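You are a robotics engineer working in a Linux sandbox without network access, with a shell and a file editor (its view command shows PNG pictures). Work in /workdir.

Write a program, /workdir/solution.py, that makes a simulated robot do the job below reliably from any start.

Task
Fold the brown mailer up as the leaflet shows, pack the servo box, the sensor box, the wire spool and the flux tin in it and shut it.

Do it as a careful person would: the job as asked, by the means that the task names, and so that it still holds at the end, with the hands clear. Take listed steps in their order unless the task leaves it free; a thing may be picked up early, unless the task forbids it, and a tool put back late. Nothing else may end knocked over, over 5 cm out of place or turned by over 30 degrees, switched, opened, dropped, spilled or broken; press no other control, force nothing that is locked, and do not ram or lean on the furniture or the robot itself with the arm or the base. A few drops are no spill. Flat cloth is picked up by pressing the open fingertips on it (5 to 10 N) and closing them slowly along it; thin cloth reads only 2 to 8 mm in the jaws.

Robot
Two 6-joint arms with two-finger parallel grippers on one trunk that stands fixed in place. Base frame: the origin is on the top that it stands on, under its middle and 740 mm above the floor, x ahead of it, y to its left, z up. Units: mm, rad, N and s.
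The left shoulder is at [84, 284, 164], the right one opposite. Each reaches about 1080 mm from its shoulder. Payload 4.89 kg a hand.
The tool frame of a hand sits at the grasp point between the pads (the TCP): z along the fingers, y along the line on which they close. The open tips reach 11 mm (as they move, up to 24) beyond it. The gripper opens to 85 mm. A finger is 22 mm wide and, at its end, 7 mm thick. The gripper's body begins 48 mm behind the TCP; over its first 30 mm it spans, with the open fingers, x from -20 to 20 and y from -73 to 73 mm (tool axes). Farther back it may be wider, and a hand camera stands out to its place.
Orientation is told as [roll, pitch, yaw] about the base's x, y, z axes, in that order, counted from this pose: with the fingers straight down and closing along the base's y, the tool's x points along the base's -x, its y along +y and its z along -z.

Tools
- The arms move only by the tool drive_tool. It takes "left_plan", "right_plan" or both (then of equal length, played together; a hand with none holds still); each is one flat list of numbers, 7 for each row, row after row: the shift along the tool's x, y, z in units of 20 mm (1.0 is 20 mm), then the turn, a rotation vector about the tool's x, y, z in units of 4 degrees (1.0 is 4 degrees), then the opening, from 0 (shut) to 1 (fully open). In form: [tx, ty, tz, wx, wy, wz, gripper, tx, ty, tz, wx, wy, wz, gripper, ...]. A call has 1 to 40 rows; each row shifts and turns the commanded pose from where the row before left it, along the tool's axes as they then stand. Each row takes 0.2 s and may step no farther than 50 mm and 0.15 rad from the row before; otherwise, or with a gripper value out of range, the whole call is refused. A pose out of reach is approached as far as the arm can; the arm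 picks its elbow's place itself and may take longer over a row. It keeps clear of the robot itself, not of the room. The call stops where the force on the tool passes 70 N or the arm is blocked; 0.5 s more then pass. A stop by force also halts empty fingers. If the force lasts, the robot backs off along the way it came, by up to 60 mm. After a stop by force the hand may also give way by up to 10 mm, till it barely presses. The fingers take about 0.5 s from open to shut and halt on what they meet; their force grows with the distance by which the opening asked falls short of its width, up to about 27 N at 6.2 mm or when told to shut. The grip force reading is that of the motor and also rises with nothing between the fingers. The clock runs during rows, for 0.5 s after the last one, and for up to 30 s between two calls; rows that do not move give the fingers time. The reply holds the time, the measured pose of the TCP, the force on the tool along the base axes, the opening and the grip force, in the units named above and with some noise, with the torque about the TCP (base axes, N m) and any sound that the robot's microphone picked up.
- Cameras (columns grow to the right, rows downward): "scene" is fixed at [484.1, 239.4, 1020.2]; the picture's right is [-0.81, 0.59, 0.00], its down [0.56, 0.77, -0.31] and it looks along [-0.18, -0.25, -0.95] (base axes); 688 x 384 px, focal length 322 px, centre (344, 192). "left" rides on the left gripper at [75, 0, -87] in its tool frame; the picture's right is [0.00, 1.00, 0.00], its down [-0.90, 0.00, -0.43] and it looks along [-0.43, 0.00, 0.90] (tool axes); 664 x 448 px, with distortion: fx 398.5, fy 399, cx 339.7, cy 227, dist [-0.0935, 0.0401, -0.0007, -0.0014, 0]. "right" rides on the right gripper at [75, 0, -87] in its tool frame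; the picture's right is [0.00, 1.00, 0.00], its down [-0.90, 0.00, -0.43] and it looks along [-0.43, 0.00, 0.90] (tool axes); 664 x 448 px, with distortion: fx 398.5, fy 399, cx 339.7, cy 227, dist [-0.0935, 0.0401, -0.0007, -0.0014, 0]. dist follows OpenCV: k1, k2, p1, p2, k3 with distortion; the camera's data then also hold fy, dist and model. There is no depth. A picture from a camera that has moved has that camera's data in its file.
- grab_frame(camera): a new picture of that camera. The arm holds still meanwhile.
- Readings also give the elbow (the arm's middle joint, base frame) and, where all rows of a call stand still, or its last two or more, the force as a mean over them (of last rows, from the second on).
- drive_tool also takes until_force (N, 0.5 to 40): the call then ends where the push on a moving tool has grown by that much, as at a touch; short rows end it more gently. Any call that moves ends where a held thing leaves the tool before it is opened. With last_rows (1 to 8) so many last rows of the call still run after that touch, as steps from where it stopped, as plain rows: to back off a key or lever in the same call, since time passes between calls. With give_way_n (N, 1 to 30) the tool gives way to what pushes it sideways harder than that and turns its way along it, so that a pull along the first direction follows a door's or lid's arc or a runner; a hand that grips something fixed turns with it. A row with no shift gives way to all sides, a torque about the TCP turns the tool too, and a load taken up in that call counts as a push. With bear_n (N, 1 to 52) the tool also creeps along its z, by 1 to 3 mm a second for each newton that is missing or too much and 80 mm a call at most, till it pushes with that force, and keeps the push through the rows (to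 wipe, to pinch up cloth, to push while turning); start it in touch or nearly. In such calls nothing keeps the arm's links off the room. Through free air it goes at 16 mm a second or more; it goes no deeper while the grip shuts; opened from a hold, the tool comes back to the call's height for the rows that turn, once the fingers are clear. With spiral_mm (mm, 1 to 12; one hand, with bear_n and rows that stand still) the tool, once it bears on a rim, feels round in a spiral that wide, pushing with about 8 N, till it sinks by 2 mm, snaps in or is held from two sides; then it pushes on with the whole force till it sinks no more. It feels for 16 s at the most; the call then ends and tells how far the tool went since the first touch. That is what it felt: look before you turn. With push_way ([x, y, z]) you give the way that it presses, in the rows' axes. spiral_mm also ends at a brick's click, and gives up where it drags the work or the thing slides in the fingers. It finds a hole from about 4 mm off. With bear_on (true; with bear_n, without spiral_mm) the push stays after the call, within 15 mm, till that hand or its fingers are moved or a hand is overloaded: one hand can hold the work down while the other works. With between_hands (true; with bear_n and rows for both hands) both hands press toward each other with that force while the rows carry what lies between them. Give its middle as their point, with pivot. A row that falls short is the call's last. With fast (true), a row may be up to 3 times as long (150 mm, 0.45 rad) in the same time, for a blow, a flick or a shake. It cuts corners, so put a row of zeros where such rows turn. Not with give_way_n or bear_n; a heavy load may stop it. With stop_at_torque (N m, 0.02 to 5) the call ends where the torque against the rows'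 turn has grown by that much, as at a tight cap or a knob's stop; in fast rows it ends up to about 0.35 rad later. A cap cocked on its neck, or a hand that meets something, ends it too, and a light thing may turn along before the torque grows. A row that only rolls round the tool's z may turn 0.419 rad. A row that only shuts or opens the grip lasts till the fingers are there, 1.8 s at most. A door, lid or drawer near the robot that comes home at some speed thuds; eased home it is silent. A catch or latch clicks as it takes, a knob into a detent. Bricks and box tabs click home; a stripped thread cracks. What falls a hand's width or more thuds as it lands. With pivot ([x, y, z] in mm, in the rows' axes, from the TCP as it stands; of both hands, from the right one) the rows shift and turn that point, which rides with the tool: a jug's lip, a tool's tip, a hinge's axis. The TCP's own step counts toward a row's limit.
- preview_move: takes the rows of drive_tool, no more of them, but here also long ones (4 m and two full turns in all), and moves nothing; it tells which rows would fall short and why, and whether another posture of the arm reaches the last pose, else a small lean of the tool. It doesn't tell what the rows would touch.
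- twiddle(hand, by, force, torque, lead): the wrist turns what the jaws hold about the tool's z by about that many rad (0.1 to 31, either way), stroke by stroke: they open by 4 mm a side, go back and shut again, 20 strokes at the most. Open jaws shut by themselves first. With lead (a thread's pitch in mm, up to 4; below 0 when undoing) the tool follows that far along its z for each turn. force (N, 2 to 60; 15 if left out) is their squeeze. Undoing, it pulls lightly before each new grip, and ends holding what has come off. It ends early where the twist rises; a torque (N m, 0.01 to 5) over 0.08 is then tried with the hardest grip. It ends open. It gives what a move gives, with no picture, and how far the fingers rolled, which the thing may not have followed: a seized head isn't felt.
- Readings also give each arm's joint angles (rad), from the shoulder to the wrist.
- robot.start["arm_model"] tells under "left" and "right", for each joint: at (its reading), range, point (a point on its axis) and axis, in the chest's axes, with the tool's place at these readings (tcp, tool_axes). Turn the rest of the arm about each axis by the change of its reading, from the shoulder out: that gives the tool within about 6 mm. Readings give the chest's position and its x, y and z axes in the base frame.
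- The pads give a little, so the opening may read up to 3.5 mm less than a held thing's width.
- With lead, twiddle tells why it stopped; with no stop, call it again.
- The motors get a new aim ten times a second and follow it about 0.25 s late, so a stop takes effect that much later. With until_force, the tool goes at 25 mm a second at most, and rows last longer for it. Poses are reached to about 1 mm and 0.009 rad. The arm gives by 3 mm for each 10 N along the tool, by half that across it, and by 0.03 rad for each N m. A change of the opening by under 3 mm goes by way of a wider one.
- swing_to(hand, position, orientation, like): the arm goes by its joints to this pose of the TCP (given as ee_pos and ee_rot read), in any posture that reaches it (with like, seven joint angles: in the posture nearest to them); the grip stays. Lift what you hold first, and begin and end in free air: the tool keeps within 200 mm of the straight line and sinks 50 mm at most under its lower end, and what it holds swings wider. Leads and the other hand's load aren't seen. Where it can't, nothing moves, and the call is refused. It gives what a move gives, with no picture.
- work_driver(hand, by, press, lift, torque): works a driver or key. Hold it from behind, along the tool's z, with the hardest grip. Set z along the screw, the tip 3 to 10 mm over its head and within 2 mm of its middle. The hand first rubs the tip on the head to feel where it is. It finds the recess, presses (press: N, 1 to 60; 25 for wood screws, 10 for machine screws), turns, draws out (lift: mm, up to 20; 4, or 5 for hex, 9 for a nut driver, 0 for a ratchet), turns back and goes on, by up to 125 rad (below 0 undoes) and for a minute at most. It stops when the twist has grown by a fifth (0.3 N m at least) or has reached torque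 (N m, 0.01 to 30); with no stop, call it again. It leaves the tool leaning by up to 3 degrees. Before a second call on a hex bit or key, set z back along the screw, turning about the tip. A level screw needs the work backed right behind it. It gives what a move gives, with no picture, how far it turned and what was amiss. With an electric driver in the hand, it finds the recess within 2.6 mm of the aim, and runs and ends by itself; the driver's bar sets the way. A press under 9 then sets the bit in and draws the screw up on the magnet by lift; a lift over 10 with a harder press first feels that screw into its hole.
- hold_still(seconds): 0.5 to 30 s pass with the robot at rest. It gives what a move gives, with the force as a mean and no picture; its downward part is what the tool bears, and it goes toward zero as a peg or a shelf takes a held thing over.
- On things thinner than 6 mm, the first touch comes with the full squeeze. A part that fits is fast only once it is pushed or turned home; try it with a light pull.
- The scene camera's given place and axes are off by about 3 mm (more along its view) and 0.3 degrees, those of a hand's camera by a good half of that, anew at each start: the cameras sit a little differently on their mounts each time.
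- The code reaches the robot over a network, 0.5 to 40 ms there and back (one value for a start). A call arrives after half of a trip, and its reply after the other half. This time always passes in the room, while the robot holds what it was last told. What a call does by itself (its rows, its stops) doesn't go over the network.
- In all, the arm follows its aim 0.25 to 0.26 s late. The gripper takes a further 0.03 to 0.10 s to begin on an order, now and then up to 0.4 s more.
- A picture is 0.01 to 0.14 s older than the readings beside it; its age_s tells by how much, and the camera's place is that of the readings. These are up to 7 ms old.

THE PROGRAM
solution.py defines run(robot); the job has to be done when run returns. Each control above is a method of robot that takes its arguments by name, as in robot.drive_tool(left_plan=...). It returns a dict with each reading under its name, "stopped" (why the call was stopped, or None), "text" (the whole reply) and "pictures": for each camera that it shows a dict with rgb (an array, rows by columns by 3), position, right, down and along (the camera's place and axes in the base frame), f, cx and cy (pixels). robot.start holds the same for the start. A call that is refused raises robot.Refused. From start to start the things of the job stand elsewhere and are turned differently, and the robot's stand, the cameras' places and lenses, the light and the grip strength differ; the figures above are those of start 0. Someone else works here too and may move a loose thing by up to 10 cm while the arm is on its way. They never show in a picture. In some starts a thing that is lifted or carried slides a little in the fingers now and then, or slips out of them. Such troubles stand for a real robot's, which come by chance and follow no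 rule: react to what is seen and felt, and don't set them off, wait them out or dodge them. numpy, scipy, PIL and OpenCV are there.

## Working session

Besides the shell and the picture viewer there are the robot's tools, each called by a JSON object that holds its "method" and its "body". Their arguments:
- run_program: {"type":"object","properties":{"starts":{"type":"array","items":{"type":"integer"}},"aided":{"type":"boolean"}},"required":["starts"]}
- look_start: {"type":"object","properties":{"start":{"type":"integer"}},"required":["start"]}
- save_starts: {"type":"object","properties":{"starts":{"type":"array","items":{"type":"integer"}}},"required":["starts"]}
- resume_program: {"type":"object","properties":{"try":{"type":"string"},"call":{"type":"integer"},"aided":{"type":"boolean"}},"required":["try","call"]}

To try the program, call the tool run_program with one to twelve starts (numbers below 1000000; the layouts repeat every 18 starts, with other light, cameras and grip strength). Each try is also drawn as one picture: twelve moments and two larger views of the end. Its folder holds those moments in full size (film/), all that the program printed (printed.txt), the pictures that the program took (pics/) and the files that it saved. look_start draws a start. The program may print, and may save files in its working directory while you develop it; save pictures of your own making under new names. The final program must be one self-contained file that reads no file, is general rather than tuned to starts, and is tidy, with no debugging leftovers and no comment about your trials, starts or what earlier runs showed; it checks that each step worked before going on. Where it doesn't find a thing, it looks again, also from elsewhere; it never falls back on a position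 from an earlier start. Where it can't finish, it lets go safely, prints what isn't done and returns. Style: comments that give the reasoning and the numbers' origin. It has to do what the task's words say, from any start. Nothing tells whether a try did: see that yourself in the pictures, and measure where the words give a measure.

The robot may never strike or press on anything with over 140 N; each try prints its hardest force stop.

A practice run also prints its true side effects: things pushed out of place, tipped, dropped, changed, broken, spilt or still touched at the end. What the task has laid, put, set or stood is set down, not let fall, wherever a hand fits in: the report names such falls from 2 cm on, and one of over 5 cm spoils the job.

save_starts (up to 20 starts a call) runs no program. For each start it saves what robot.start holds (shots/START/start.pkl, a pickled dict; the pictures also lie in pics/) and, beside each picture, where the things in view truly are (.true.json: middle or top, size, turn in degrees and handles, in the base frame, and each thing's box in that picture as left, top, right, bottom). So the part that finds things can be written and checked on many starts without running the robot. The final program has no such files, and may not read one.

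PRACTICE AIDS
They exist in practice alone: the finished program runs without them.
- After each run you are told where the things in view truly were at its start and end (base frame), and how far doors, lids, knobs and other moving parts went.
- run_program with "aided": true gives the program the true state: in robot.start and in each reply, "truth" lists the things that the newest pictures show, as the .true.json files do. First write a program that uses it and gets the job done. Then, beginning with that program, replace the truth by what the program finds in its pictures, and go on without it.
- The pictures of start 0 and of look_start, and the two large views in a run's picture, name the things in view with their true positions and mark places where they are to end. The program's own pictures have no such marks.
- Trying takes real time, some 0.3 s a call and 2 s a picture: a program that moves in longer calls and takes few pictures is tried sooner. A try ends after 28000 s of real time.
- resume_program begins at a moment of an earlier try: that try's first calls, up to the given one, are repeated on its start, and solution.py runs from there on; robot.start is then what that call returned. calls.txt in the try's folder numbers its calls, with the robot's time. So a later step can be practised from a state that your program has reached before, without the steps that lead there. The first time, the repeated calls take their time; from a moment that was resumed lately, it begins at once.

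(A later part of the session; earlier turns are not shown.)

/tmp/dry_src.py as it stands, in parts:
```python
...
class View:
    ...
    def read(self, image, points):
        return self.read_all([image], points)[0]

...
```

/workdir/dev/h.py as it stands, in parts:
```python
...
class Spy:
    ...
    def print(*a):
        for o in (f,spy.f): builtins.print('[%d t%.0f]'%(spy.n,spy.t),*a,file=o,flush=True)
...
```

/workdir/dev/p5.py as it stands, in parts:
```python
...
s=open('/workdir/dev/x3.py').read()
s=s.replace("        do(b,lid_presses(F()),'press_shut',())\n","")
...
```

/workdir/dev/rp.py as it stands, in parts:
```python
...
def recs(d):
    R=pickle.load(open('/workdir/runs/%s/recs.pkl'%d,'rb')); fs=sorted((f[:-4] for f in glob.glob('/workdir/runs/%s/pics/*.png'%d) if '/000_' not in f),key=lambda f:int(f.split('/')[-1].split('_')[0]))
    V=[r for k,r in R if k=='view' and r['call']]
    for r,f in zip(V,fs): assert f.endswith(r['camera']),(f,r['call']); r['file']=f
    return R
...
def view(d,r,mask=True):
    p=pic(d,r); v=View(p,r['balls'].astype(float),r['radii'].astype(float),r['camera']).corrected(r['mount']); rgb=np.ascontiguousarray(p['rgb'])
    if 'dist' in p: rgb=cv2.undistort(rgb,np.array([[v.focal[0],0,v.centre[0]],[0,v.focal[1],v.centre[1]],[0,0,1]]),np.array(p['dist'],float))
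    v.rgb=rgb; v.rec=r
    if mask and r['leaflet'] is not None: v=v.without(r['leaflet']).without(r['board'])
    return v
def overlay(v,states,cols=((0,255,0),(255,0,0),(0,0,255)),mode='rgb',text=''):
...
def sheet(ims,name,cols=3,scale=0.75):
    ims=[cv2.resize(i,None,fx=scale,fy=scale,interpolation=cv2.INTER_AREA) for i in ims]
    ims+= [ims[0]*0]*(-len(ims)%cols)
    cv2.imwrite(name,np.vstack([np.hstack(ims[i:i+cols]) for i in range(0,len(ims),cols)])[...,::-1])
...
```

View /tmp/s.png

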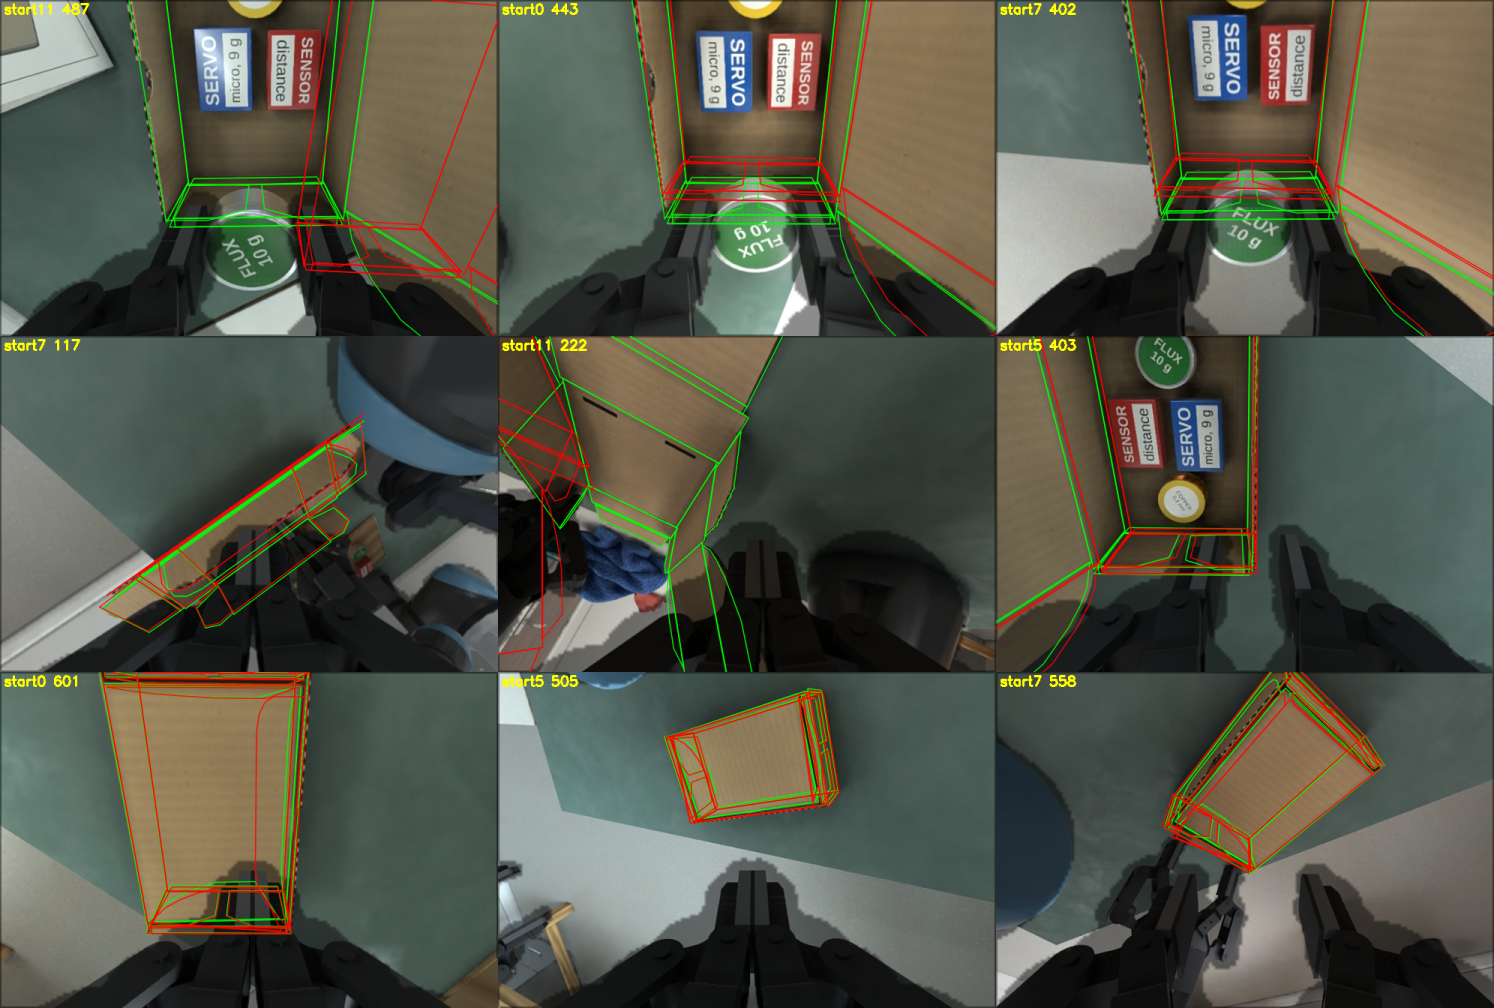

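```bash
cd /workdir; R(){ awk -v a=$2 -v b=$3 '{n=$1; gsub(/[#\[]/,"",n); if(n+0>=a&&n+0<=b)print}' runs/043_start$1/rows.txt | grep -v judge | cut -c1-${4:-200}; }; R 2 195 256; echo; R 0 176 186 330; echo; R 5 180 187 330; echo;  R 11 165 178
```

```text
[195 t496]     glance moved [-1.6 -3.7 -2. ] err [-1.4  3.   1.3]  
[195 t496]   prepared right [-221.5   -0.    44. ] [ 50.   -0.  -86.6] hold (array([ 50. , -56.4,  51.8]), array([   0.,    0., -100.])) cpu 41 real 1295 mem 247
[195 t496] raise the left side
 #196 r t497 [-237.9    0.1   44.1] F [-1.  -0.3 -0.6] w0.3  H [-0.2  0.5 -0.2] [ 1.4 -3. ] -1   
 #197 l t498 [ 57.7 -59.7  57.8] F [ 0.  -0.3  0.8] w2.7 o+=7 H [0.9 0.  0. ] [ 4.3 -2.6] -1 8  
 #198 r t499 [-221.2    0.4   43. ] F [ 1.2 -0.   0.7] w0.3  H [ 0.  -0.3  0.5] [ 4.3 -2.6] -1 8  
 #199 l t501 [ 49.4 -58.9  52. ] F [ 0.2 -0.4  0.7] w2.9 o+=0 o-=11 t-=6 i-=5 H [-1.3 -0.8  0.6] [ 2.1 -0.9] -1   
 #200 r t506 [-101.8    1.8  127.3] F [-0.3 -0.1 -0.5] w0.3 fe-=89 be-=88 o-=88 H [1.1 0.7 0.1] [ 3.1 -0.8] -1   
 #201 r t510 [-101.9    1.8  127.2] F [-0.7 -0.1  0.3] w0.3  H [ 0.3 -0.6 -0.1] [ 3.1 -0.8] -1   
 #202 r t512 [-186.6   -0.4   98.8] F [ 1.3 -0.2 -0.2] w0.3 fe-=88 be-=87 o-=46 t-=1 i-=1 H [-0.1 -1.3  0.1] [ 3.2 -1.8] -1   
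 #203 r t514 [-203.7    0.6  166.9] F [0.  0.7 0.2] w0.3  H [-0.6 -0.2  0.1] [ 3.2 -1.8] -1   
 #204 r t519 [-129.9  164.7  271.1] F [0.  0.5 0.6] w0.3 back=53 o-=46 H [ 0.9 -0.5  0.4] [ 2.2 -1.9] -1   
 #207 r t522 [-132.6  162.9  272.3] F [ 0.2 -0.   0. ] w0.3  H [0.4 1.1 0.5] [ 0.  -1.9] -0   
 #210 r t527 [-132.9  163.2  272.4] F [-0.1 -0.   0.1] w0.3  H [-0.5 -0.5 -0.7] [-0.2 -2.1] -0   
[212 t527]     LOOK FAILED the mailer cannot be made out
[212 t527]     look err [0.2 2.3 0.2] back=53(+23) o-=46(+1) BAD
[212 t527]   slide left clamp [ 285. -177.  171.] [ 285. -149.  261.] 7
 #213 r t535 [-114.  -205.2  353.7] F [-0.2 -0.6 -0.7] w0.3 back=61 H [ 0.9  0.7 -0.1] [0. 0.] 0   
 #214 l t538 [59.6 21.5 52.7] F [ 0.6 -0.3 -0.9] w2.8 front=89 H [-0.3 -0.9  0.4] [  3.2 -26.8] 90 1  
 #215 l t539 [59.4 21.2 51.7] F [-0.1 -0.3  0.5] w2.8 front=89 back=62 H [0.2 0.3 0.3] [  3.2 -26.8] 90   
 #216 l t541 [ 48.8 -55.   51.6] F [-0.  -0.2  0.1] w25.8 front=87 H [-0.1 -0.7  0.3] [0.8 1.1] 0   
 #217 l t542 [ 50.4 -54.7  67.2] F [ 0.1  0.6 -0.2] w25.8  H [-0.2  0.6  0. ] [0.8 1.1] 0   
 #218 l t544 [ 48.4 -55.8 152.2] F [0.2 0.5 0.3] w25.8 lid=-29 w+=-1 H [-1.3 -0.8 -0.8] [0.8 1.1] 0   
 #219 l t546 [ -35.3 -204.3  288.8] F [ 0.6 -0.1 -0.1] w25.8  H [-0.7 -0.9 -0.3] [0.8 1.1] 0   
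 #220 r t551 [ 90.5 119.5 136.4] F [ 0.1 -0.1 -0.1] w24.2  H [ 0.1 -0.4  0. ] [0.8 1.1] 0   
[221 t551]     glance moved [-0.2 -1.3  0.2] err [ 0.5 -1.1  0.2] back=63(-9) 
 #222 r t552 [91.  67.7 68.7] F [-0.3  1.1  0.1] w24.2  H [0.7 0.4 0.1] [-0.5  1.1] -0   
 #223 r t554 [90.8 58.8 56.3] F [ 0.  -0.1  0.3] w24.2  H [-0.2 -0.2  0.5] [-0.6  2.1] -0 3  
 #224 r t556 [90.8 58.8 56.4] F [0.1 0.1 0.1] w2.8 be+=89 H [ 0.  -0.7 -0.2] [0.4 2.2] -0 3  
 #225 r t560 [91.1 25.1 48.4] F [0.3 1.9 3.7] w2.8 back=92 be+=88 H [ 0.1 -0.7 -0.1] [-0.5  1.1] -1   
 #226 r t561 [91. 25. 48.] F [ 0.4 -0.1  5. ] w2.8  H [ 0.3  0.3 -1. ] [-0.5  1.1] -1   
 #227 r t562 [90.9 25.  48. ] F [ 1.3 -0.6  6.8] w2.8 be+=88 H [-1.3  0.3 -0.3] [-0.5  1.1] -1   
 #228 l t566 [-253.     0.6  129.6] F [-0.3  0.  -0. ] w55.8  H [ 1.6 -0.9  7. ] [-0.5  1.1] -1   
[229 t566]     glance moved [-0.1  1.9 -1.1] err [-1.4 -1.5  0.1]  
[229 t566]   prepared left [-208.3    0.    76.8] [ 50.   -0.  -86.6] hold (array([90. , 26. , 47.8]), array([   0.,    0., -100.])) cpu 54 real 1507 mem 247
[229 t566] roll the left side in
 #230 l t567 [-222.     1.8   77. ] F [-0.5 -0.1 -0.1] w55.8  H [ 0.2 -3.1  8.1] [1.4 1.5] -0   
 #231 l t576 [-90.1   1.   37.7] F [1.5 0.6 1.4] w56.5 fe-=89 be-=89 o-=89 t-=70 i-=81 H [-0.   1.8  7.9] [1.4 1.5] -0   
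 #232 l t579 [-90.2   0.8  37.6] F [0.8 0.5 1.4] w56.5 t-=70 H [1.2 0.1 7.2] [1.4 1.5] -0   
 #233 l t580 [-77.3   1.1  35.7] F [0.5 0.  0.8] w34.4 fe-=89 o-=89 t-=69 i-=84 H [-0.9 -0.5  7.7] [1.4 1.5] -0   
 #234 l t582 [-80.5   1.   34.9] F [ 1.  -0.6  0.7] w27.5 fe-=89 o-=89 i-=91 H [0.2 1.2 6.7] [1.4 1.5] -0   
 #235 l t583 [-83.5   0.9  34.8] F [ 1.3 -0.7 -0.3] w19.9 i-=99 H [1.5 0.5 8.1] [1.4 1.5] -0   
 #236 l t584 [-88.1   1.4  35.9] F [ 2.3 -0.2 -1. ] w13.3 be+=88 i-=106 H [ 0.5 -0.   7. ] [0.4 1.3] -0   
 #237 l t585 [-89.2   1.1  36.6] F [ 1.  -0.4 -0.1] w9.4 i-=110 H [-0.7  0.5  7.2] [0.4 1.3] -0   
 #238 l t586 [-89.2   1.1  36.6] F [-0.4  0.  -0. ] w9.4  H [-0.5 -0.6  8.6] [0.4 1.3] -0   
 #239 l t587 [-89.2   1.1  36.6] F [-0.2 -0.3 -0.1] w9.4  H [0.1 0.1 6.7] [0.4 1.3] -0   
 #240 l t589 [-88.9   1.2  34.9] F [-4.4  1.1 12.1] w9.4  H [-1.7  0.5  7.6] [1.4 1.5] -0   
 #241 l t591 [-88.9   1.2  35. ] F [-0.4 -0.2  0.3] w9.4 be+=88 H [-1.8  0.4  7.2] [1.4 1.5] -0   
 #242 l t592 [-88.5   1.1  35.1] F [ 0.8 -0.  -0. ] w10.9 t-=67 H [-0.5 -0.1  6.9] [1.4 1.5] -0   
 #243 l t593 [-88.3   1.2  35.5] F [0.9 0.1 0.3] w34.0 fe-=89 o-=88 t-=62 i-=101 H [-1.   0.5  7. ] [1.4 1.5] -0   
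 #244 l t594 [-87.4  -1.   98.9] F [-0.2 -0.2 -0.8] w33.8 be+=88 fe-=88 be-=88 o-=51 t-=39 i-=65 H [-2.4 -0.4  6.5] [0.4 1.3] -1   
 #245 l t596 [-85.9  -0.2  89.5] F [ 0.3 -0.1  0.1] w0.0 o-=38 t-=43 i-=76 H [-1.2 -0.5  5.5] [0.2 2.3] -1   
 #246 l t598 [-85.3   0.6  77.8] F [-0.9 -1.8  7.3] w0.0 w+=-1 fe-=89 be-=87 o-=30 t-=46 i-=81 H [-1.5 -0.9  5.6] [0.2 2.3] -1   
 #247 l t601 [-85.3   0.6  77.7] F [-0.3 -1.6  7.5] w0.0  H [-2.  -0.4  5.7] [0.2 2.3] -1   
 #248 l t602 [-84.9   0.2  98.5] F [ 0.  -0.2  0.2] w0.0 fe-=88 be-=87 o-=40 t-=39 i-=65 H [-1.   0.7  5.3] [0.2 2.3] -1   
 #249 l t603 [-84.2  -0.4 118.5] F [0.1 0.5 0. ] w0.0  H [-0.8 -0.5  5.1] [0.2 2.3] -1   
 #250 r t605 [92.3 27.3 47.7] F [-0.2 -0.1  0.1] w23.8 back=82 be+=85 o+=0 be-=87 H [-0.   0.2 -0.5] [0.2 2.3] -1   
 #251 r t606 [92.  26.9 62.4] F [ 0.4  1.  -0.8] w23.8  H [-0.2 -0.3  0. ] [0.2 2.3] -1   
 #252 r t608 [ 93.2  23.2 147.7] F [-0.2 -0.   0.5] w23.8  H [0.7 0.5 0.5] [0.2 2.3] -1   
 #253 r t610 [113.4  47.3 329.2] F [-0.1 -0.5  0.6] w23.8  H [-0.1 -0.6  0. ] [0.2 2.3] -1   
 #255 l t617 [-132.    38.4  330.1] F [0.1 0.2 0.2] w0.0  H [-0.1  0.2 -0.2] [-1.9  1.4] 0   
[256 t617]     look err [ 1.6 -0.6 -0.2] back=81(+0) o-=37(+0) t-=40(+14) i-=65(-12) BAD
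[256 t617] (the hands find no way to roll the left side in)

 #176 l t369 [  0.2 -19.9  28.1] F [ 8.8  0.6 31.9] w0.0  H [-0.1 -0.2  0.2] [-0.9  0.7] -0   
 #177 r t371 [ 36.  246.3 229.4] F [-0.   0.6 -0.4] w0.0  H [ 7.2  1.3 33.6] [-0.9  0.7] -0   
[179 t371]     glance moved [-1.8  0.1 -0. ] err [ 0.9  1.1 -0. ]  
[179 t371]   prepared right [ 35.  207.7 173.5] [ -0.  -42.3 -90.6] hold (array([  0. , -20.2,  29. ]), array([ -0. ,  25.9, -96.6])) cpu 35 real 889 mem 247
[179 t371] fold the back wall
 #180 r t373 [ 35.1 222.  173.5] F [-0.4  1.1  0.5] w0.0  H [ 6.6  2.1 33.6] [-0.9 -1.1] 0   
 #181 r t382 [ 35.4  75.7 106.7] F [0.6 1.  1.1] w0.0 back=91 lid=4 H [ 7.   2.2 32.8] [-0.8 -2.1] 0   
 #182 r t385 [33.7 53.4 51. ] F [ 0.2  2.4 -0.1] w0.0 back=88 lid=-7 H [ 1.  -0.   1.5] [ -3.5 -28.3] -5  stopped in row 15 (left hand): the force on the tool passed its limit at 70 N (the readings are from after the 
[182 t385] (the right arm did not get through: stopped in row 15 (left hand): the force on the tool passed its limit at 70 N (the readings are from after the stop); the commanded pose is now the measured one)
 #183 r t387 [34.1 63.3 65.5] F [-0.3  0.6 -0.2] w0.0 back=70 lid=-6 tuck=21 H [0.2 0.  0.2] [ -5.  -37.3] -6   
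 #184 r t388 [ 33.7 111.1 118. ] F [ 0.6  0.3 -0.4] w0.0 back=61 tuck=21 H [0.8 0.  0.6] [ -5.  -37.3] -6   
 #185 l t389 [ -0.  -22.9  36.6] F [ 0.2  0.3 -0.4] w0.0  H [ 0.3  0.1 -0.5] [ -5.  -37.3] -6   
 #186 l t391 [ -1.  -46.2 123.3] F [-0.   0.3  0.1] w0.0  H [0.4 0.  0.1] [ -5.  -37.3] -6   

 #180 l t440 [ 51.  -56.1  51.5] F [ 0.1 -0.2 -0.2] w26.2  H [-0.   0.5  0.4] [-0.8  2.2] -0   
 #181 l t442 [ 51.1 -56.   51.6] F [-0.1  0.4  0.5] w2.8 front=89 H [-0.5  0.1 -0.9] [-1.3  1.3] -0   
 #182 r t444 [-149.2   63.9  103.6] F [0.1 0.2 0.2] w0.2  H [0.2 0.9 1.2] [-1.3  1.3] -0   
[183 t444]     glance moved [-0.6  0.3 -0.2] err [ 1.  -0.7  0.2] be+=88(+5) 
[183 t444]   prepared right [-136.9   63.6   46. ] [ 22.   26.2 -94. ] hold (array([ 50. , -56.4,  51.8]), array([   0.,    0., -100.])) cpu 51 real 1159 mem 223
[183 t444] fold the left back ear
 #184 r t445 [-136.4   84.3   55.5] F [-9.7 14.5 24.5] w0.2 front=90 back=53 be-=-6 o-=1 H [ 8.3 -7.9  0.7] [ 1.7 -4.4] 1 1  
 #185 r t448 [-133.3   32.1   64.3] F [-2.1  0.7  1.4] w0.2 front=91 back=91 be-=29 o-=1 t-=0 H [ 2.8 -0.   1. ] [ 6. -7.] 1 2 stopped in row 12 (right hand): the force on the tool passed its limit at 73 N (the readings are from after th 
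[185 t448] (the right arm did not get through: stopped in row 12 (right hand): the force on the tool passed its limit at 73 N (the readings are from after the stop); the commanded pose is now the measured one)
 #186 r t449 [-137.5   27.3   81.6] F [0.  0.6 0.1] w0.2 front=91 back=78 be-=10 o-=1 H [ 0.5 -0.7 -0.3] [ 4.6 -7.3] 1 1  
 #187 r t451 [-151.6   10.1  149.3] F [ 0.5 -0.1  0.3] w0.2  H [-0.8 -0.5 -0.2] [ 5.1 -6.5] 1 1  

 #165 l t372 [-49.3 -31.9  51.4] F [-1.6 -1.5 17.4] w0.4 front=144 fe+=-20 fe-=-20 H [ 6.9 -4.6 36.1] [-0.1  0.4] -0   
 #166 l t382 [-49.3 -32.2  49.5] F [ 0.  -0.9 13.4] w0.4 front=146 fe+=-27 fe-=-27 H [ 5.7 -3.9 36.1] [-1.1  0.4] -0   
 #167 l t384 [-50.8 -84.4  72.9] F [ 0.9 -0.1 -0.1] w0.4 front=87 fe+=-13 fe-=-13 H [ 5.7 -3.4 36.1] [-1.1  0.4] -0   
 #168 l t385 [-48.7 -85.6 143.9] F [-0.2 -0.1  0.6] w0.4  H [ 6.1 -2.7 36.2] [-1.1  0.4] -0   
 #169 l t387 [ -4.7 -78.  308.6] F [ 0.1 -0.3  0.5] w0.4  H [ 5.1 -2.9 36.4] [-1.1  0.4] -0   
[170 t387]     look err [0.1 0.1 0.3] front=87(-0) fe+=-13(+0) fe-=-13(+0) 
 #171 r t390 [55.8 28.7 29.9] F [-0.6  0.4 -1.1] w53.6  H [0.2 0.6 0. ] [-1.1 -1. ] -0 3 stopped in row 7 (right hand): the held thing left the tool; the commanded pose is now the measured one 
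 #172 r t391 [55.9 28.6 31.5] F [-0.2 -0.8 -0.2] w53.6  H [-0.4  0.   0.6] [-1.1 -1. ] -0 3  
 #173 r t392 [ 57.4  28.  121.3] F [-0.  -0.5 -0.2] w53.6  H [ 0.3 -0.6  0.1] [ 5.9 -1.4] -0 20  
 #174 r t393 [149.3  55.8 140.7] F [-0.7 -0.5 -0.4] w53.6 o+=0 H [-0.  -0.3  0.5] [99.6 26.2] -0 22  
 #175 l t397 [-28.  -55.7 152.2] F [0.2 0.  0. ] w25.9  H [-0.8 -0.6 -0.4] [99.6 26.2] -0 23  
[177 t397]     glance moved [  42.8 -111.6    2.4] err [14.2 10.2  2.7]  BAD
[177 t397] (the mailer is not as it was)
 #178 r t400 [  2.5  21.9 323.7] F [ 0.1 -0.4  0.6] w53.6 back=64 lid=-22 o+=2 fe-=-12 w-=0 t-=1 i-=1 H [ 0.7 -0.   0. ] [ 7.6 11.6] 4 2  
```

```bash
cd /workdir; R(){ awk -v a=$2 -v b=$3 '{n=$1; gsub(/[#\[]/,"",n); if(n+0>=a&&n+0<=b)print}' runs/043_start$1/rows.txt | grep -v judge | cut -c1-${4:-200}; }; R 0 66 74; echo; R 0 87 89; echo; R 0 100 102; echo; R 2 82 85; echo; R 12 150 153; echo; R 31 316 320; echo; R 11 200 204; echo; R 7 500 505; grep -c . runs/043_start0/printed.txt; grep -h "short" runs/043_start0/calls.txt | head
```

```text
 #66 r t154 [102.7 -78.3 459.6] F [-0.4  0.1 -1. ] w0.0  H [ 0.9 -0.1 -0.3] [ 1.2 -0.3] 0   
 #67 l t158 [ 30.1 127.9 113.6] F [0.1 0.  0. ] w54.0  H [ 0.2 -1.1 -0.2] [ 1.2 -0.3] 0   
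[68 t158]     glance moved [-0.3  0.4 -0.2] err [-1.3 -0.1 -0.3]  
 #69 l t160 [ 29.5 170.1  34. ] F [-1.  -0.7  0.5] w54.0  H [-1.  -0.3  0.1] [1.3 0.1] 0   
 #70 l t161 [ 29.7 170.1  26.1] F [ 0.1 -0.5  0.7] w54.0  H [-0.5  0.8  0.8] [1.3 0.1] 0   
 #71 l t162 [ 29.4 170.1  25.8] F [ 1.5 -0.5  5.5] w54.5  H [-0.6 -0.2  0.3] [1.3 0.1] 0   
 #72 l t164 [ 30.3 171.2  24.9] F [-0.4 -7.9 20.4] w56.2  H [-0.1  0.1 -0.8] [1.2 1.5] 0   
 #73 l t166 [ 29.2 172.2  24.5] F [  0.2 -11.2  27.6] w56.8  H [0.2 0.4 0.2] [1.2 1.5] 0   
 #74 l t168 [ 30.2 172.5  24.7] F [ -0.8 -11.2  33. ] w56.8  H [0.3 0.2 0.7] [1.2 1.5] 0   
[74 t168] (the left arm did not get through: it fell short)

 #87 l t192 [ 29.7 174.   23.8] F [-0.8 -6.4 29.4] w57.9  H [-0.2  0.7  0.7] [0.6 2.9] 0   
 #88 l t194 [ 29.7 174.1  23.6] F [-1.6 -7.1 31.4] w58.5  H [-0.   0.7  0.7] [0.6 2.9] 0   
 #89 l t195 [ 29.7 174.2  23.5] F [-1.2 -7.6 33.5] w59.3  H [-0.6 -0.   0. ] [0.6 2.9] 0   
[89 t195] (the left arm did not get through: it fell short)

 #100 l t216 [ 25.6 174.7  24.8] F [-2.6 -8.1 20.4] w56.5  H [0.3 0.8 0.4] [0.3 1.9] 0   
 #101 l t218 [ 25.6 175.2  24.5] F [ -3.1 -10.6  28.3] w56.9  H [-0.9 -0.4 -0.6] [0.3 1.9] 0   
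 #102 l t219 [ 25.4 175.4  24.3] F [ -3.2 -11.1  31.9] w57.4  H [-0.6 -1.   0.4] [0.3 1.9] 0   
[102 t219] (the left arm did not get through: it fell short)

[82 t195]     look err [-0.2 -0.2 -0.5] tuck=26(+2) 
[82 t195]   slide left clamp [ 323.2 -150.2   96.5] [ 211.2 -150.2  291.5] 12
 #83 l t201 [-28.7 178.2  26.3] F [-0.5  0.5 -0.5] w53.4  H [-0.7  0.2 -0.7] [1.3 1.1] -1  stopped in row 7 (left hand): the held thing left the tool; the commanded pose is now the measured one 
 #84 l t202 [-28.6 176.7  32.4] F [-1.1 -0.3  0.9] w53.4  H [-0.9 -0.8 -0.3] [1.3 1.1] -1   
 #85 l t203 [-27.9 162.3  93.9] F [-0.9  0.   0.2] w53.4  H [ 1.1 -0.2  0.4] [1.3 1.1] -1   
[85 t203] (the left arm did not get through: it fell short)

 #150 l t356 [-170.5   85.4   96.1] F [-0.   0.4 -0.3] w0.0  H [0.6 0.3 0.5] [-0.1  2. ] 0   
[151 t356]     glance moved [ 0.9 -1.8  0. ] err [-0.1  0.  -0.4]  
[151 t356]   prepared left [-136.6   72.6   46.3] [ 57.4  -0.  -81.9] hold (array([ 50. , -56.4,  51.8]), array([   0.,    0., -100.])) cpu 43 real 815 mem 238
[151 t356] fold the left back ear
 #152 l t357 [-136.1   87.    47.6] F [ 0.4 -0.7  0.4] w0.0 back=77 H [ 0.6 -0.9 -0.5] [ 0.1 -0. ] 0   
 #153 l t362 [-88.8  29.1  53. ] F [-47.1  18.6  20.1] w0.0 front=95 back=108 lid=-25 o+=3 be-=38 o-=-13 t-=10 i-=1 H [ 38.5 -20.1   6.7] [34.3 -8.9] -2 3  
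[153 t362] (the left arm did not get through: it fell short)

 #316 r t699 [ 34.7 -51.9  52.9] F [-0.1  0.7 -0.2] w9.6  H [-0.1 -0.3  0.5] [98.8 11. ] 45   
 #317 r t700 [ 34.4 -51.7  52.2] F [ 0.8 -0.1  1.2] w9.6  H [ 0.4 -0.8  0.9] [98.8 11. ] 45   
 #318 r t701 [-89.7   3.4  51.2] F [-0.2 -0.1  0.8] w36.5 t-=92 H [0.4 0.4 0.1] [0.2 1.5] -0   
 #319 r t703 [-89.1   2.9  66. ] F [-0.2  0.   0.9] w36.5  H [ 0.   0.4 -1.1] [0.2 1.5] -0   
 #320 r t704 [-89.1   1.9  74.3] F [ 0.5 -0.2 -0.3] w36.5  H [ 0.7  0.1 -0.1] [0.2 1.5] -0   
[320 t704] (the right arm did not get through: it fell short)

 #200 r t442 [-56.6 -56.1  52.5] F [-0.1  0.5 -0. ] w2.8 front=89 H [-0.7 -0.3  0.7] [-2.1  0.2] 0   
 #201 l t444 [139.9  67.5 103.9] F [ 0.   0.5 -0.7] w0.2 i+=0 H [-0.1 -0.6 -0.3] [-2.1  0.2] 0   
[202 t444]     glance moved [-0.1 -2.5  0.2] err [ 0.  -1.7  0. ]  
[202 t444]   prepared left [128.1  68.   46.4] [-22.   26.2 -94. ] hold (array([-56.2, -56.4,  51. ]), array([ 25.9,   0. , -96.6])) cpu 47 real 1054 mem 247
[202 t444] fold the right back ear
 #203 l t446 [132.9  88.2  58.7] F [ 7.6 18.1 36.4] w0.2 front=91 back=54 lid=-19 be+=-7 H [-5.2 -7.2  1.5] [-1.2 -1.8] -1   
 #204 l t451 [87.3 28.3 56.7] F [43.2  9.3 43.1] w0.2 front=93 back=138 lid=-61 be+=0 w+=5 o+=0 t+=1 w-=11 H [-23.5 -11.8   1.4] [-43.2  -1.6] 6   
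[204 t451] (the left arm did not get through: it fell short)

 #500 l t1088 [-156.9    6.2  187.7] F [-0.3  0.  -0.1] w0.0  H [ 1.4  0.4 -0.3] [-0.1 -0.3] -0   
 #501 l t1090 [ 13.3 -70.7 324.2] F [-0.4 -0.5  0.7] w0.0 lid=-30 tuck=24 H [-0.9  0.2  0.8] [-0.1 -0.3] -0   
[502 t1090]     look err [ 0.4 -0.3 -0.1] w-=93(+1) 
 #503 r t1093 [-42.2 126.6 186.3] F [ 0.  -0.1 -0.1] w48.4  H [ 0.5 -0.7  0.2] [-0.4  0.3] 0   
 #504 r t1094 [-41.9 128.9 199.7] F [ 0.7  0.2 -0.6] w48.4  H [-0.2 -0.5  0.4] [-0.4  0.3] 0   
 #505 r t1095 [-41.8 134.1 234.8] F [-0.2  0.5 -0.4] w48.4  H [-0.  -0.6 -0.7] [-0.4  0.3] 0   
[505 t1095] (the right arm did not get through: it fell short)
0
```

```bash
cd /workdir; cat dev/fake.py dev/dry2.py
```

```text
# kinematic stand-in for the robot: rows are followed exactly, no forces
import pickle,json,numpy as np
class Fake:
    class Refused(Exception): pass
    def __init__(s,S,start):
        s.S=S; s.start=pickle.load(open(f'/workdir/shots/{start}/start.pkl','rb')); T=[]
        for c in ('scene','left','right'): T+=json.load(open(f'/workdir/shots/{start}/pics/000_{c}.true.json'))['things']
        s.start['truth']=T; s.l=dict(s.start); s.t=0
    def drive_tool(s,**k):
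        S=s.S; l=dict(s.l)
        for h in ('left','right'):
            if h+'_plan' not in k: continue
            p=np.array(l[h+'_ee_pos'],float); R=S.Rotation.from_euler('xyz',l[h+'_ee_rot']).as_matrix()@S.TOOL_DOWN
            rows=np.reshape(k[h+'_plan'],(-1,7)); assert len(rows)<=40
            for r in rows:
                assert np.linalg.norm(r[:3])*20<=50 and np.radians(np.linalg.norm(r[3:6])*4)<=.15
                p=p+R@r[:3]*20; R=R@S.Rotation.from_rotvec(np.radians(r[3:6]*4)).as_matrix()
            l[h+'_ee_pos']=p; l[h+'_ee_rot']=S.Rotation.from_matrix(R@S.TOOL_DOWN).as_euler('xyz'); l[h+'_gripper_width']=rows[-1,6]*85
            l[h+'_joint angles']=np.insert(S.inverse_kinematics(h,p,R)[0],2,0)
        l['time']+=len(rows)*.2+.5; s.l=l; return l
    def grab_frame(s,camera): return s.start
# kinematic dry run of the whole job: perception is stubbed with the expected outcome
import sys,time,os,pickle,json; sys.path[:0]=['/workdir','/workdir/dev']
import numpy as np, types
S=types.ModuleType('solution'); sys.modules['solution']=S
exec(compile(''.join(open('/workdir/src/'+f).read() for f in sorted(os.listdir('/workdir/src'))),'/tmp/dry_src.py','exec'),S.__dict__)
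x0=open('/workdir/dev/x0.py').read(); exec(x0[x0.index('def wall('):x0.index('class Spy')],S.__dict__)
import fake
np.set_printoptions(precision=1,suppress=True,linewidth=200)
start=int(sys.argv[1]); robot=fake.Fake(S,start); T={t['name']:t for t in robot.start['truth']}; robot.l['text']=''; robot.start['text']=''
def hs(seconds): robot.l=dict(robot.l,time=robot.l['time']+seconds); return robot.l
robot.hold_still=hs
L,W,J=S.Lookout,S.Worker,S.Job; t0=time.process_time(); pics=[0]
class V:
    def without(s,p): return s
def view(b,camera,picture=None):
    v=V(); v.camera=camera; pics[0]+=1
    if camera!='scene':
        p,R=b.arms.aim[camera]; v.eye=p+R@S.CAMERA_PLACE; v.axes=S.CAMERA_AXES@R.T; B=[b.arms.balls(h) for h in S.HANDS]; v.B=np.vstack([B[0][0],B[1][0],S.MAST_BALLS[:,:3]]),np.r_[B[0][1],B[1][1],S.MAST_BALLS[:,3]]
    return v
L.view=view
def refined(views,state,expected,spread,reaches=0):
    I=np.diag(spread**-2.); r=S.Rims(state)
    for v in views:
        rays=S.unit(r.points-v.eye); I=I+r.promise(v.camera,v.eye,v.axes,(abs(rays@v.axes[:2].T)<(rays@v.axes[2])[:,None]*S.CAMERA_FIELD).all(1)&~S.hidden(v.eye,rays,*v.B))
    return S.Fit(state,I,S.sigmas(I),1.)
S.refined=refined
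def judge(b,views,guesses,limits,spread):
    f=refined(views,guesses[0],0,spread)
    if VERB: print('     view',len(views),views[-1].camera,f.sigma[:3],[round(f.sigma[S.SLOT[n]],1) for n in limits])
    return f
L.judge=judge; VERB=len(sys.argv)>2
def find_room(b,views,margin):
    k=start%18; r=S.true_room(k); b.leaflet=r.things[0]; bd=S.LAY[k][2]; b.board=S.Slab([*bd[:2],4],S.turn(S.EZ,bd[2]),S.centred(S.BOARD),4)
    b.room=S.Room(r.table,r.walls,[r.things[0].grown(margin),r.things[1].grown(margin/4)]); b.mailer=S.Mailer(*S.LAY[k][0]); return True
L.find_room=find_room
def note(b,view,things=None,enough=0):
    for i,t in enumerate(b.things):
        if t.place is None:
            t.place=np.r_[T[t.name]['centre'][:2],T[t.name]['yaw']] if t.name in T else np.r_[b.board.at(*[(50,60),(-50,60),(50,-60),(-50,-60)][i])[:2],0]
    return things or b.things
L.note_things=note; S.Thing.slide_in=lambda *a:0
W.press=lambda *a,**k:None
S.Arms.force=lambda s,h:np.zeros(3)
want=[3.]; wd=S.Arms.width
S.Arms.width=lambda s,h:wd(s,h) or want[0]
bo=W.bring_out
def bring_out(b,t): was=t.place; bo(b,t); print("   brought out",was,t.place,b.grasp)
W.bring_out=bring_out
pk=J.pack
def pack(b,t):
    pk(b,t); want[0]=3.; print('   t=%.0f cpu=%.0f'%(b.arms.reply['time'],time.process_time()-t0))
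J.pack=pack
pu=W.pick_up
def pick_up(b,t,g,h): want[0]=g[0][2]; pu(b,t,g,h)
W.pick_up=pick_up
def pick(b,h,m): b.arms.drive(h,m.poses(b.mailer)[1:],step=10)
W.pick=pick
la=J.latch
def latch(b,h,m,s): la(b,h,m,s); b.clicked[s]=True
J.latch=latch
sl=W.slide
def slide(b,h,g,c): print('   slide',h,'clamp' if g.clamps else 'drag',c[0],c[-1],len(c)); sl(b,h,g,c)
W.slide=slide
pr=W.prepare
def prepare(b,task):
    st=task.staff(b.room,b.mailer,b.holding); print('   t=%.0f cpu=%.0f'%(b.arms.reply['time'],time.process_time()-t0),st and '%.1f/%.1f %s'%(st[0],task.ideal,st[1]),end=' '); return pr(b,task)
W.prepare=prepare
S.run(robot); print('END t=%.0f cpu=%.0f pics=%d'%(robot.l['time'],time.process_time()-t0,pics[0]))
```

```bash
cd /workdir; for s in 0 5 7 11 12 31; do awk '/\] roll the/{n=1; print FILENAME, $0; next} n>0&&n<=17{ if(n==2||n==4||n>=9) print; n++}' runs/043_start$s/rows.txt | sed -e 's/H \[.*\] \[.*\] *-*[0-9]* /|/' -e 's/\(fe\|be\|w\)[+-]=-*[0-9]* //g' | awk '/roll the/{printf "\n%s\n",$0;next} {sub(/^ #[0-9]* . t[0-9]* /,""); gsub(/ +/," "); printf "%s\n",$0}' | grep -v "^\[.*w0.0 |\s*$" | grep "roll\|=\|lick" | cut -c1-100; done | head -120
```

```text
runs/043_start0/rows.txt [295 t647] roll the left side in
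[-90.6 -1.9 35.6] F [ 1.2 -0.2 1.7] w57.1 o-=90 t-=99 i-=54 | 
[-78. -2.3 35.3] F [-0.6 -0.2 0.5] w34.4 t-=97 | 
[-88.7 -3. 37. ] F [ 3. -1.3 3.3] w9.6 t-=72 | 
[-88.8 -3.1 36.8] F [ 0. 0.4 19.5] w9.6 t-=73 i-=106 | 
[-88.7 -3.6 36.8] F [ 0.4 -0.2 0.5] w9.6 i-=106 | 
[-88.4 -3.5 36.8] F [ 0.5 0.1 -0.2] w10.5 t-=77 i-=101 | 
[-88.4 -3.5 36.8] F [-0.1 0.2 -0.1] w34.2 t-=77 i-=101 | 
[-86.2 -1.9 88.4] F [ 0. -0.3 -0.3] w0.1 t-=79 i-=99 | 
[-84.8 -2. 86.7] F [-0.1 -0.4 3.6] w0.1 t-=92 i-=86 | stopped in row 8 (left hand): the force on the
runs/043_start0/rows.txt [340 t732] roll the right side in
[91.9 0. 36.6] F [-1.2 0.3 0.6] w56.3 o+=90 t+=99 i+=53 | 
[77.8 -0. 34.3] F [-1. 0.1 0.1] w34.8 o+=88 t+=97 i+=55 | 
[89.8 1.1 34.1] F [-4.1 -6.2 19.8] w9.3 t+=79 i+=100 |1 ['heard: click, click']
[88.9 0.8 34.1] F [-0.2 0.1 0.3] w10.4 i+=99 | 
[86.1 2.3 84.4] F [-0.6 0. 3.3] w0.0 t+=95 i+=85 |1 stopped in row 8 (right hand): the force on the 
runs/043_start5/rows.txt [240 t579] roll the left side in
[-92.3 0.3 37.5] F [ 1.1 -0.6 1.8] w56.1 o-=90 t-=99 i-=53 | 
[-80.3 -0.3 36.1] F [0.8 0.6 0.8] w34.3 o-=88 t-=97 i-=55 | 
[-90.6 -0.3 37.5] F [-2.9 -1.5 22.9] w9.5 t-=72 i-=108 | 
[-90.3 -0.2 37.5] F [ 0.6 0.2 -0.1] w10.3 t-=77 i-=102 | 
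[-88.9 0. 97.9] F [0.6 0.7 0.1] w34.3 t-=77 i-=101 | 
[-86.4 0.2 84.5] F [0.1 0.3 3.4] w0.0 t-=93 i-=86 | stopped in row 8 (right hand): the force on the 
runs/043_start5/rows.txt [285 t664] roll the right side in
[92.4 -0.6 36.4] F [-1.6 1.3 2.2] w56.7 o+=90 t+=99 i+=56 | 
[78.5 -0.6 35.4] F [-0.8 0.2 0.7] w33.8 o+=88 t+=97 i+=57 | 
[89. -0.4 37. ] F [-6.5 0.6 3.1] w9.3 t+=73 i+=106 | 
[89.3 -0.3 35.6] F [-9.3 3.5 19.4] w9.3 t+=80 i+=99 | ['heard: click, click']
[87.5 -0.2 35.6] F [-0.5 0.3 0.1] w10.1 t+=81 i+=98 | 
[86.5 -0.8 85. ] F [-0.7 -0.3 3.5] w0.0 t+=89 i+=89 | stopped in row 8 (left hand): the force on the
runs/043_start7/rows.txt [209 t518] roll the right side in
[89.2 -1. 37. ] F [-1.2 0.6 1.5] w56.3 o+=90 t+=99 i+=49 | 
[78.7 -1.1 35.5] F [ 3.1 -1.2 0.6] w35.1 t+=98 i+=52 | 
[90.3 -0.5 36.7] F [ 0.9 -0.9 3. ] w9.5 t+=70 | 
[90.3 -0.6 36.7] F [ 1. -1.2 2.7] w9.5 i+=109 | 
[90.3 -0.5 34.7] F [-2.4 -1.7 18.2] w9.5 t+=81 i+=99 | ['heard: click, click']
[90.2 -1. 34.7] F [-0.2 0.3 0.2] w9.8 t+=81 i+=97 | 
[90.3 -1.1 34.6] F [-0. 0.2 -0.3] w33.8 i+=97 | 
[85.1 1. 85.3] F [0. 0.3 4.5] w0.2 t+=93 i+=85 | stopped in row 8 (right hand): the force on the too
runs/043_start7/rows.txt [274 t654] roll the left side in
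[-90.7 0.3 38.1] F [0.6 0.5 2.7] w56.5 o-=90 t-=99 i-=52 | 
[-78.4 -1.2 36.3] F [0.9 0.2 0.5] w34.6 o-=88 t-=97 i-=55 | 
[-90. 0.4 38.6] F [ 4.7 -0.6 2.7] w9.4 i-=109 | 
[-89.9 0.7 36.2] F [-0.6 -3.2 20.2] w9.4 t-=81 i-=99 | ['heard: click, click']
[-89. 0.9 36.2] F [ 0.7 -0.1 -0.1] w10.1 i-=98 | 
[-89. 0.9 36.1] F [-0. 0.1 0.2] w34.0 i-=97 | 
[-84.9 0. 85.8] F [0.9 0.8 3.4] w0.3 t-=92 i-=86 | stopped in row 7 (right hand): the force on the t
runs/043_start11/rows.txt [341 t773] roll the left side in
[-90.8 -1.8 39.2] F [1.4 0.4 1.6] w55.7 o-=90 t-=99 i-=52 | 
[-78.4 -2.5 39.3] F [ 0.5 -0.3 1.2] w34.2 o-=88 t-=97 i-=53 | 
[-89.7 -2.5 40.1] F [-2.9 -0.4 15.7] w9.6 t-=80 i-=100 | ['heard: click, click']
[-89.6 -2.4 40.3] F [ 0.3 -0.1 -0.1] w33.7 i-=98 | 
[-86. -1.7 86.8] F [-0.1 1.3 15.7] w0.0 t-=85 i-=94 | 
runs/043_start11/rows.txt [386 t869] roll the right side in
[90.1 0.4 39.8] F [-0.4 -0.7 2. ] w56.8 o+=90 i+=51 | 
[80.2 0.4 38.7] F [-0.9 0.5 1. ] w33.9 o+=88 i+=56 | 
[89.5 0.4 40.2] F [-6.2 0.8 4.5] w9.8 i+=106 | 
[89.4 0.4 39.2] F [-10.7 4.8 21.1] w9.8 i+=99 | ['heard: click, click']
[88.7 0.6 39.2] F [-0.2 -0. -0.4] w10.1 i+=98 | 
[86.1 0.4 85.9] F [-6.6 2. 23. ] w0.2 o+=89 i+=91 | 
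runs/043_start12/rows.txt [251 t601] roll the left side in
[-94.3 1.4 36.1] F [2.6 0.3 1.9] w56.4 o-=90 t-=99 i-=56 | 
[-82.2 1.5 34.5] F [0.7 0.5 1.1] w34.6 o-=88 t-=97 i-=57 | 
[-92.4 1. 34.7] F [ 8.9 3. 15.4] w9.9 t-=81 i-=99 | ['heard: click, click']
[-91.5 1.1 34.9] F [-0.2 0.3 -0.1] w34.2 i-=98 | 
[-90.5 1.8 85. ] F [ 0.2 -0.6 1.3] w0.0 t-=89 i-=90 | stopped in row 8 (right hand): the force on th
runs/043_start31/rows.txt [260 t589] roll the left side in
[-91.3 -8.9 35.8] F [1.4 0.8 0.7] w56.8 o-=90 t-=99 i-=54 | 
[-78. -9.8 34.7] F [-0.7 -0.3 0.5] w34.3 o-=89 t-=97 i-=54 | 
[-90.7 -9.4 36.8] F [4.2 0.8 0. ] w8.9 t-=70 i-=109 | 
[-90.3 -9.4 36.5] F [ 0.1 -1.5 16.8] w9.9 t-=71 i-=108 | 
[-89.4 -9.1 36.3] F [ 0.7 -0.1 -0.2] w10.6 t-=76 i-=102 | 
[-89.5 -9. 36.2] F [ 0.4 0.1 -0.2] w34.6 i-=102 | 
runs/043_start31/rows.txt [333 t726] roll the right side in
[90.7 2.9 37.1] F [-1.6 -0.1 1.1] w56.2 o+=90 t+=99 i+=53 | 
[78.9 2.3 35.5] F [-1.1 0.1 0.2] w34.8 o+=88 t+=97 i+=56 | 
[88.9 1.1 35.9] F [-5.8 3.8 18.4] w9.5 t+=80 i+=100 | ['heard: click, click']
[87.8 1.1 35.9] F [-0.5 0.2 0.1] w10.5 t+=80 i+=99 | 
[87.8 1.1 35.9] F [-0.2 -0.2 0. ] w34.4 i+=98 | 
[85.6 1.4 84.8] F [-0.8 -0.2 2.4] w0.0 t+=90 i+=89 | stopped in row 8 (right hand): the force on the
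```

```bash
cd /workdir; grep "things" runs/043_start31/log.txt | cut -c1-200 | head -30; cat > /tmp/a.py <<'EOF'
exec(open('/workdir/dev/rp.py').read())
d='043_start31'
V=[r for k,r in recs(d) if k=='view']
ims=[overlay(view(d,r,False),[],text='%d %s'%(r['call'],r['camera'])) for r in [V[0],V[3]]+[r for r in V if r['call']>358][:4]]
sheet(ims,'/tmp/s.png')
for r in V:
    for t in r['truth']:
        if r['call']<20 and t['name'] in('servo box','sensor box','wire spool','flux tin','packing board'): print(r['call'],t['name'],t.get('centre'))
EOF
python3 /tmp/a.py | sort -k2 -u | head
```

```text
[20 t58]     things 0 scene
[20 t58]     things 0 right
[20 t58]     things 0 left
[20 t58]     things 2 right sens [ 0.9 -0.3 -0.1 -0.5] wire [ 1.1 -0.2  0.   0. ] flux [-0.  -0.4  0.  -0.5]
[20 t58]     things 5 left flux [ 3.6  1.3  0.  -0.5]
[20 t58]     things 6 scene
[360 t789]     things 360 right serv MISSED sens MISSED wire MISSED flux MISSED
[361 t789]     things 361 scene serv MISSED
[363 t811]     things 363 right serv MISSED sens [-0.8 -0.4 -1.  -0.5] wire [-0.8  0.3  0.   0. ] flux MISSED
[365 t814]     things 365 right serv MISSED sens MISSED wire MISSED flux MISSED
[367 t818]     things 367 right serv MISSED sens MISSED wire MISSED flux MISSED
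[369 t824]     things 369 right serv MISSED sens MISSED wire MISSED flux MISSED
[371 t827]     things 371 right serv MISSED sens MISSED wire MISSED flux MISSED
[373 t830]     things 373 right serv MISSED sens MISSED wire MISSED flux MISSED
[375 t834]     things 375 right serv MISSED sens MISSED wire MISSED flux MISSED
[377 t837]     things 377 right serv MISSED sens MISSED wire MISSED flux MISSED
[379 t840]     things 379 left serv MISSED sens MISSED wire MISSED flux MISSED
[381 t842]     things 381 left serv MISSED sens MISSED wire MISSED flux MISSED
[383 t844]     things 383 right serv MISSED sens MISSED wire MISSED flux MISSED
[387 t855]     things 387 right serv MISSED sens [-0.9  0.1 -1.  -0.5] wire [0.3 1.9 0.  0. ] flux [-0.3  0.4  0.  -0.5]
[389 t857]     things 389 left serv MISSED sens MISSED wire MISSED flux MISSED
[390 t857]     things 390 scene serv MISSED
[392 t860]     things 392 right serv MISSED sens MISSED wire [0.8 1.3 0.  0. ] flux [ 0.3  0.1  0.  -0.5]
[394 t862]     things 394 right serv MISSED sens [-1.2 -0.4 -1.  -0.5] wire MISSED flux MISSED
[396 t865]     things 396 right serv MISSED sens MISSED wire MISSED flux MISSED
[398 t867]     things 398 right serv MISSED sens MISSED wire MISSED flux MISSED
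[400 t870]     things 400 right serv MISSED sens MISSED wire MISSED flux MISSED
[402 t874]     things 402 right serv MISSED sens MISSED wire MISSED flux MISSED
[404 t878]     things 404 right serv MISSED sens MISSED wire MISSED flux MISSED
[406 t881]     things 406 right serv MISSED sens MISSED wire MISSED flux MISSED
0 flux tin [494.0, -431.0, 17.0]
0 sensor box [477.0, -519.0, 17.0]
0 servo box [382.0, -408.0, 17.0]
0 wire spool [364.0, -497.0, 17.0]
```

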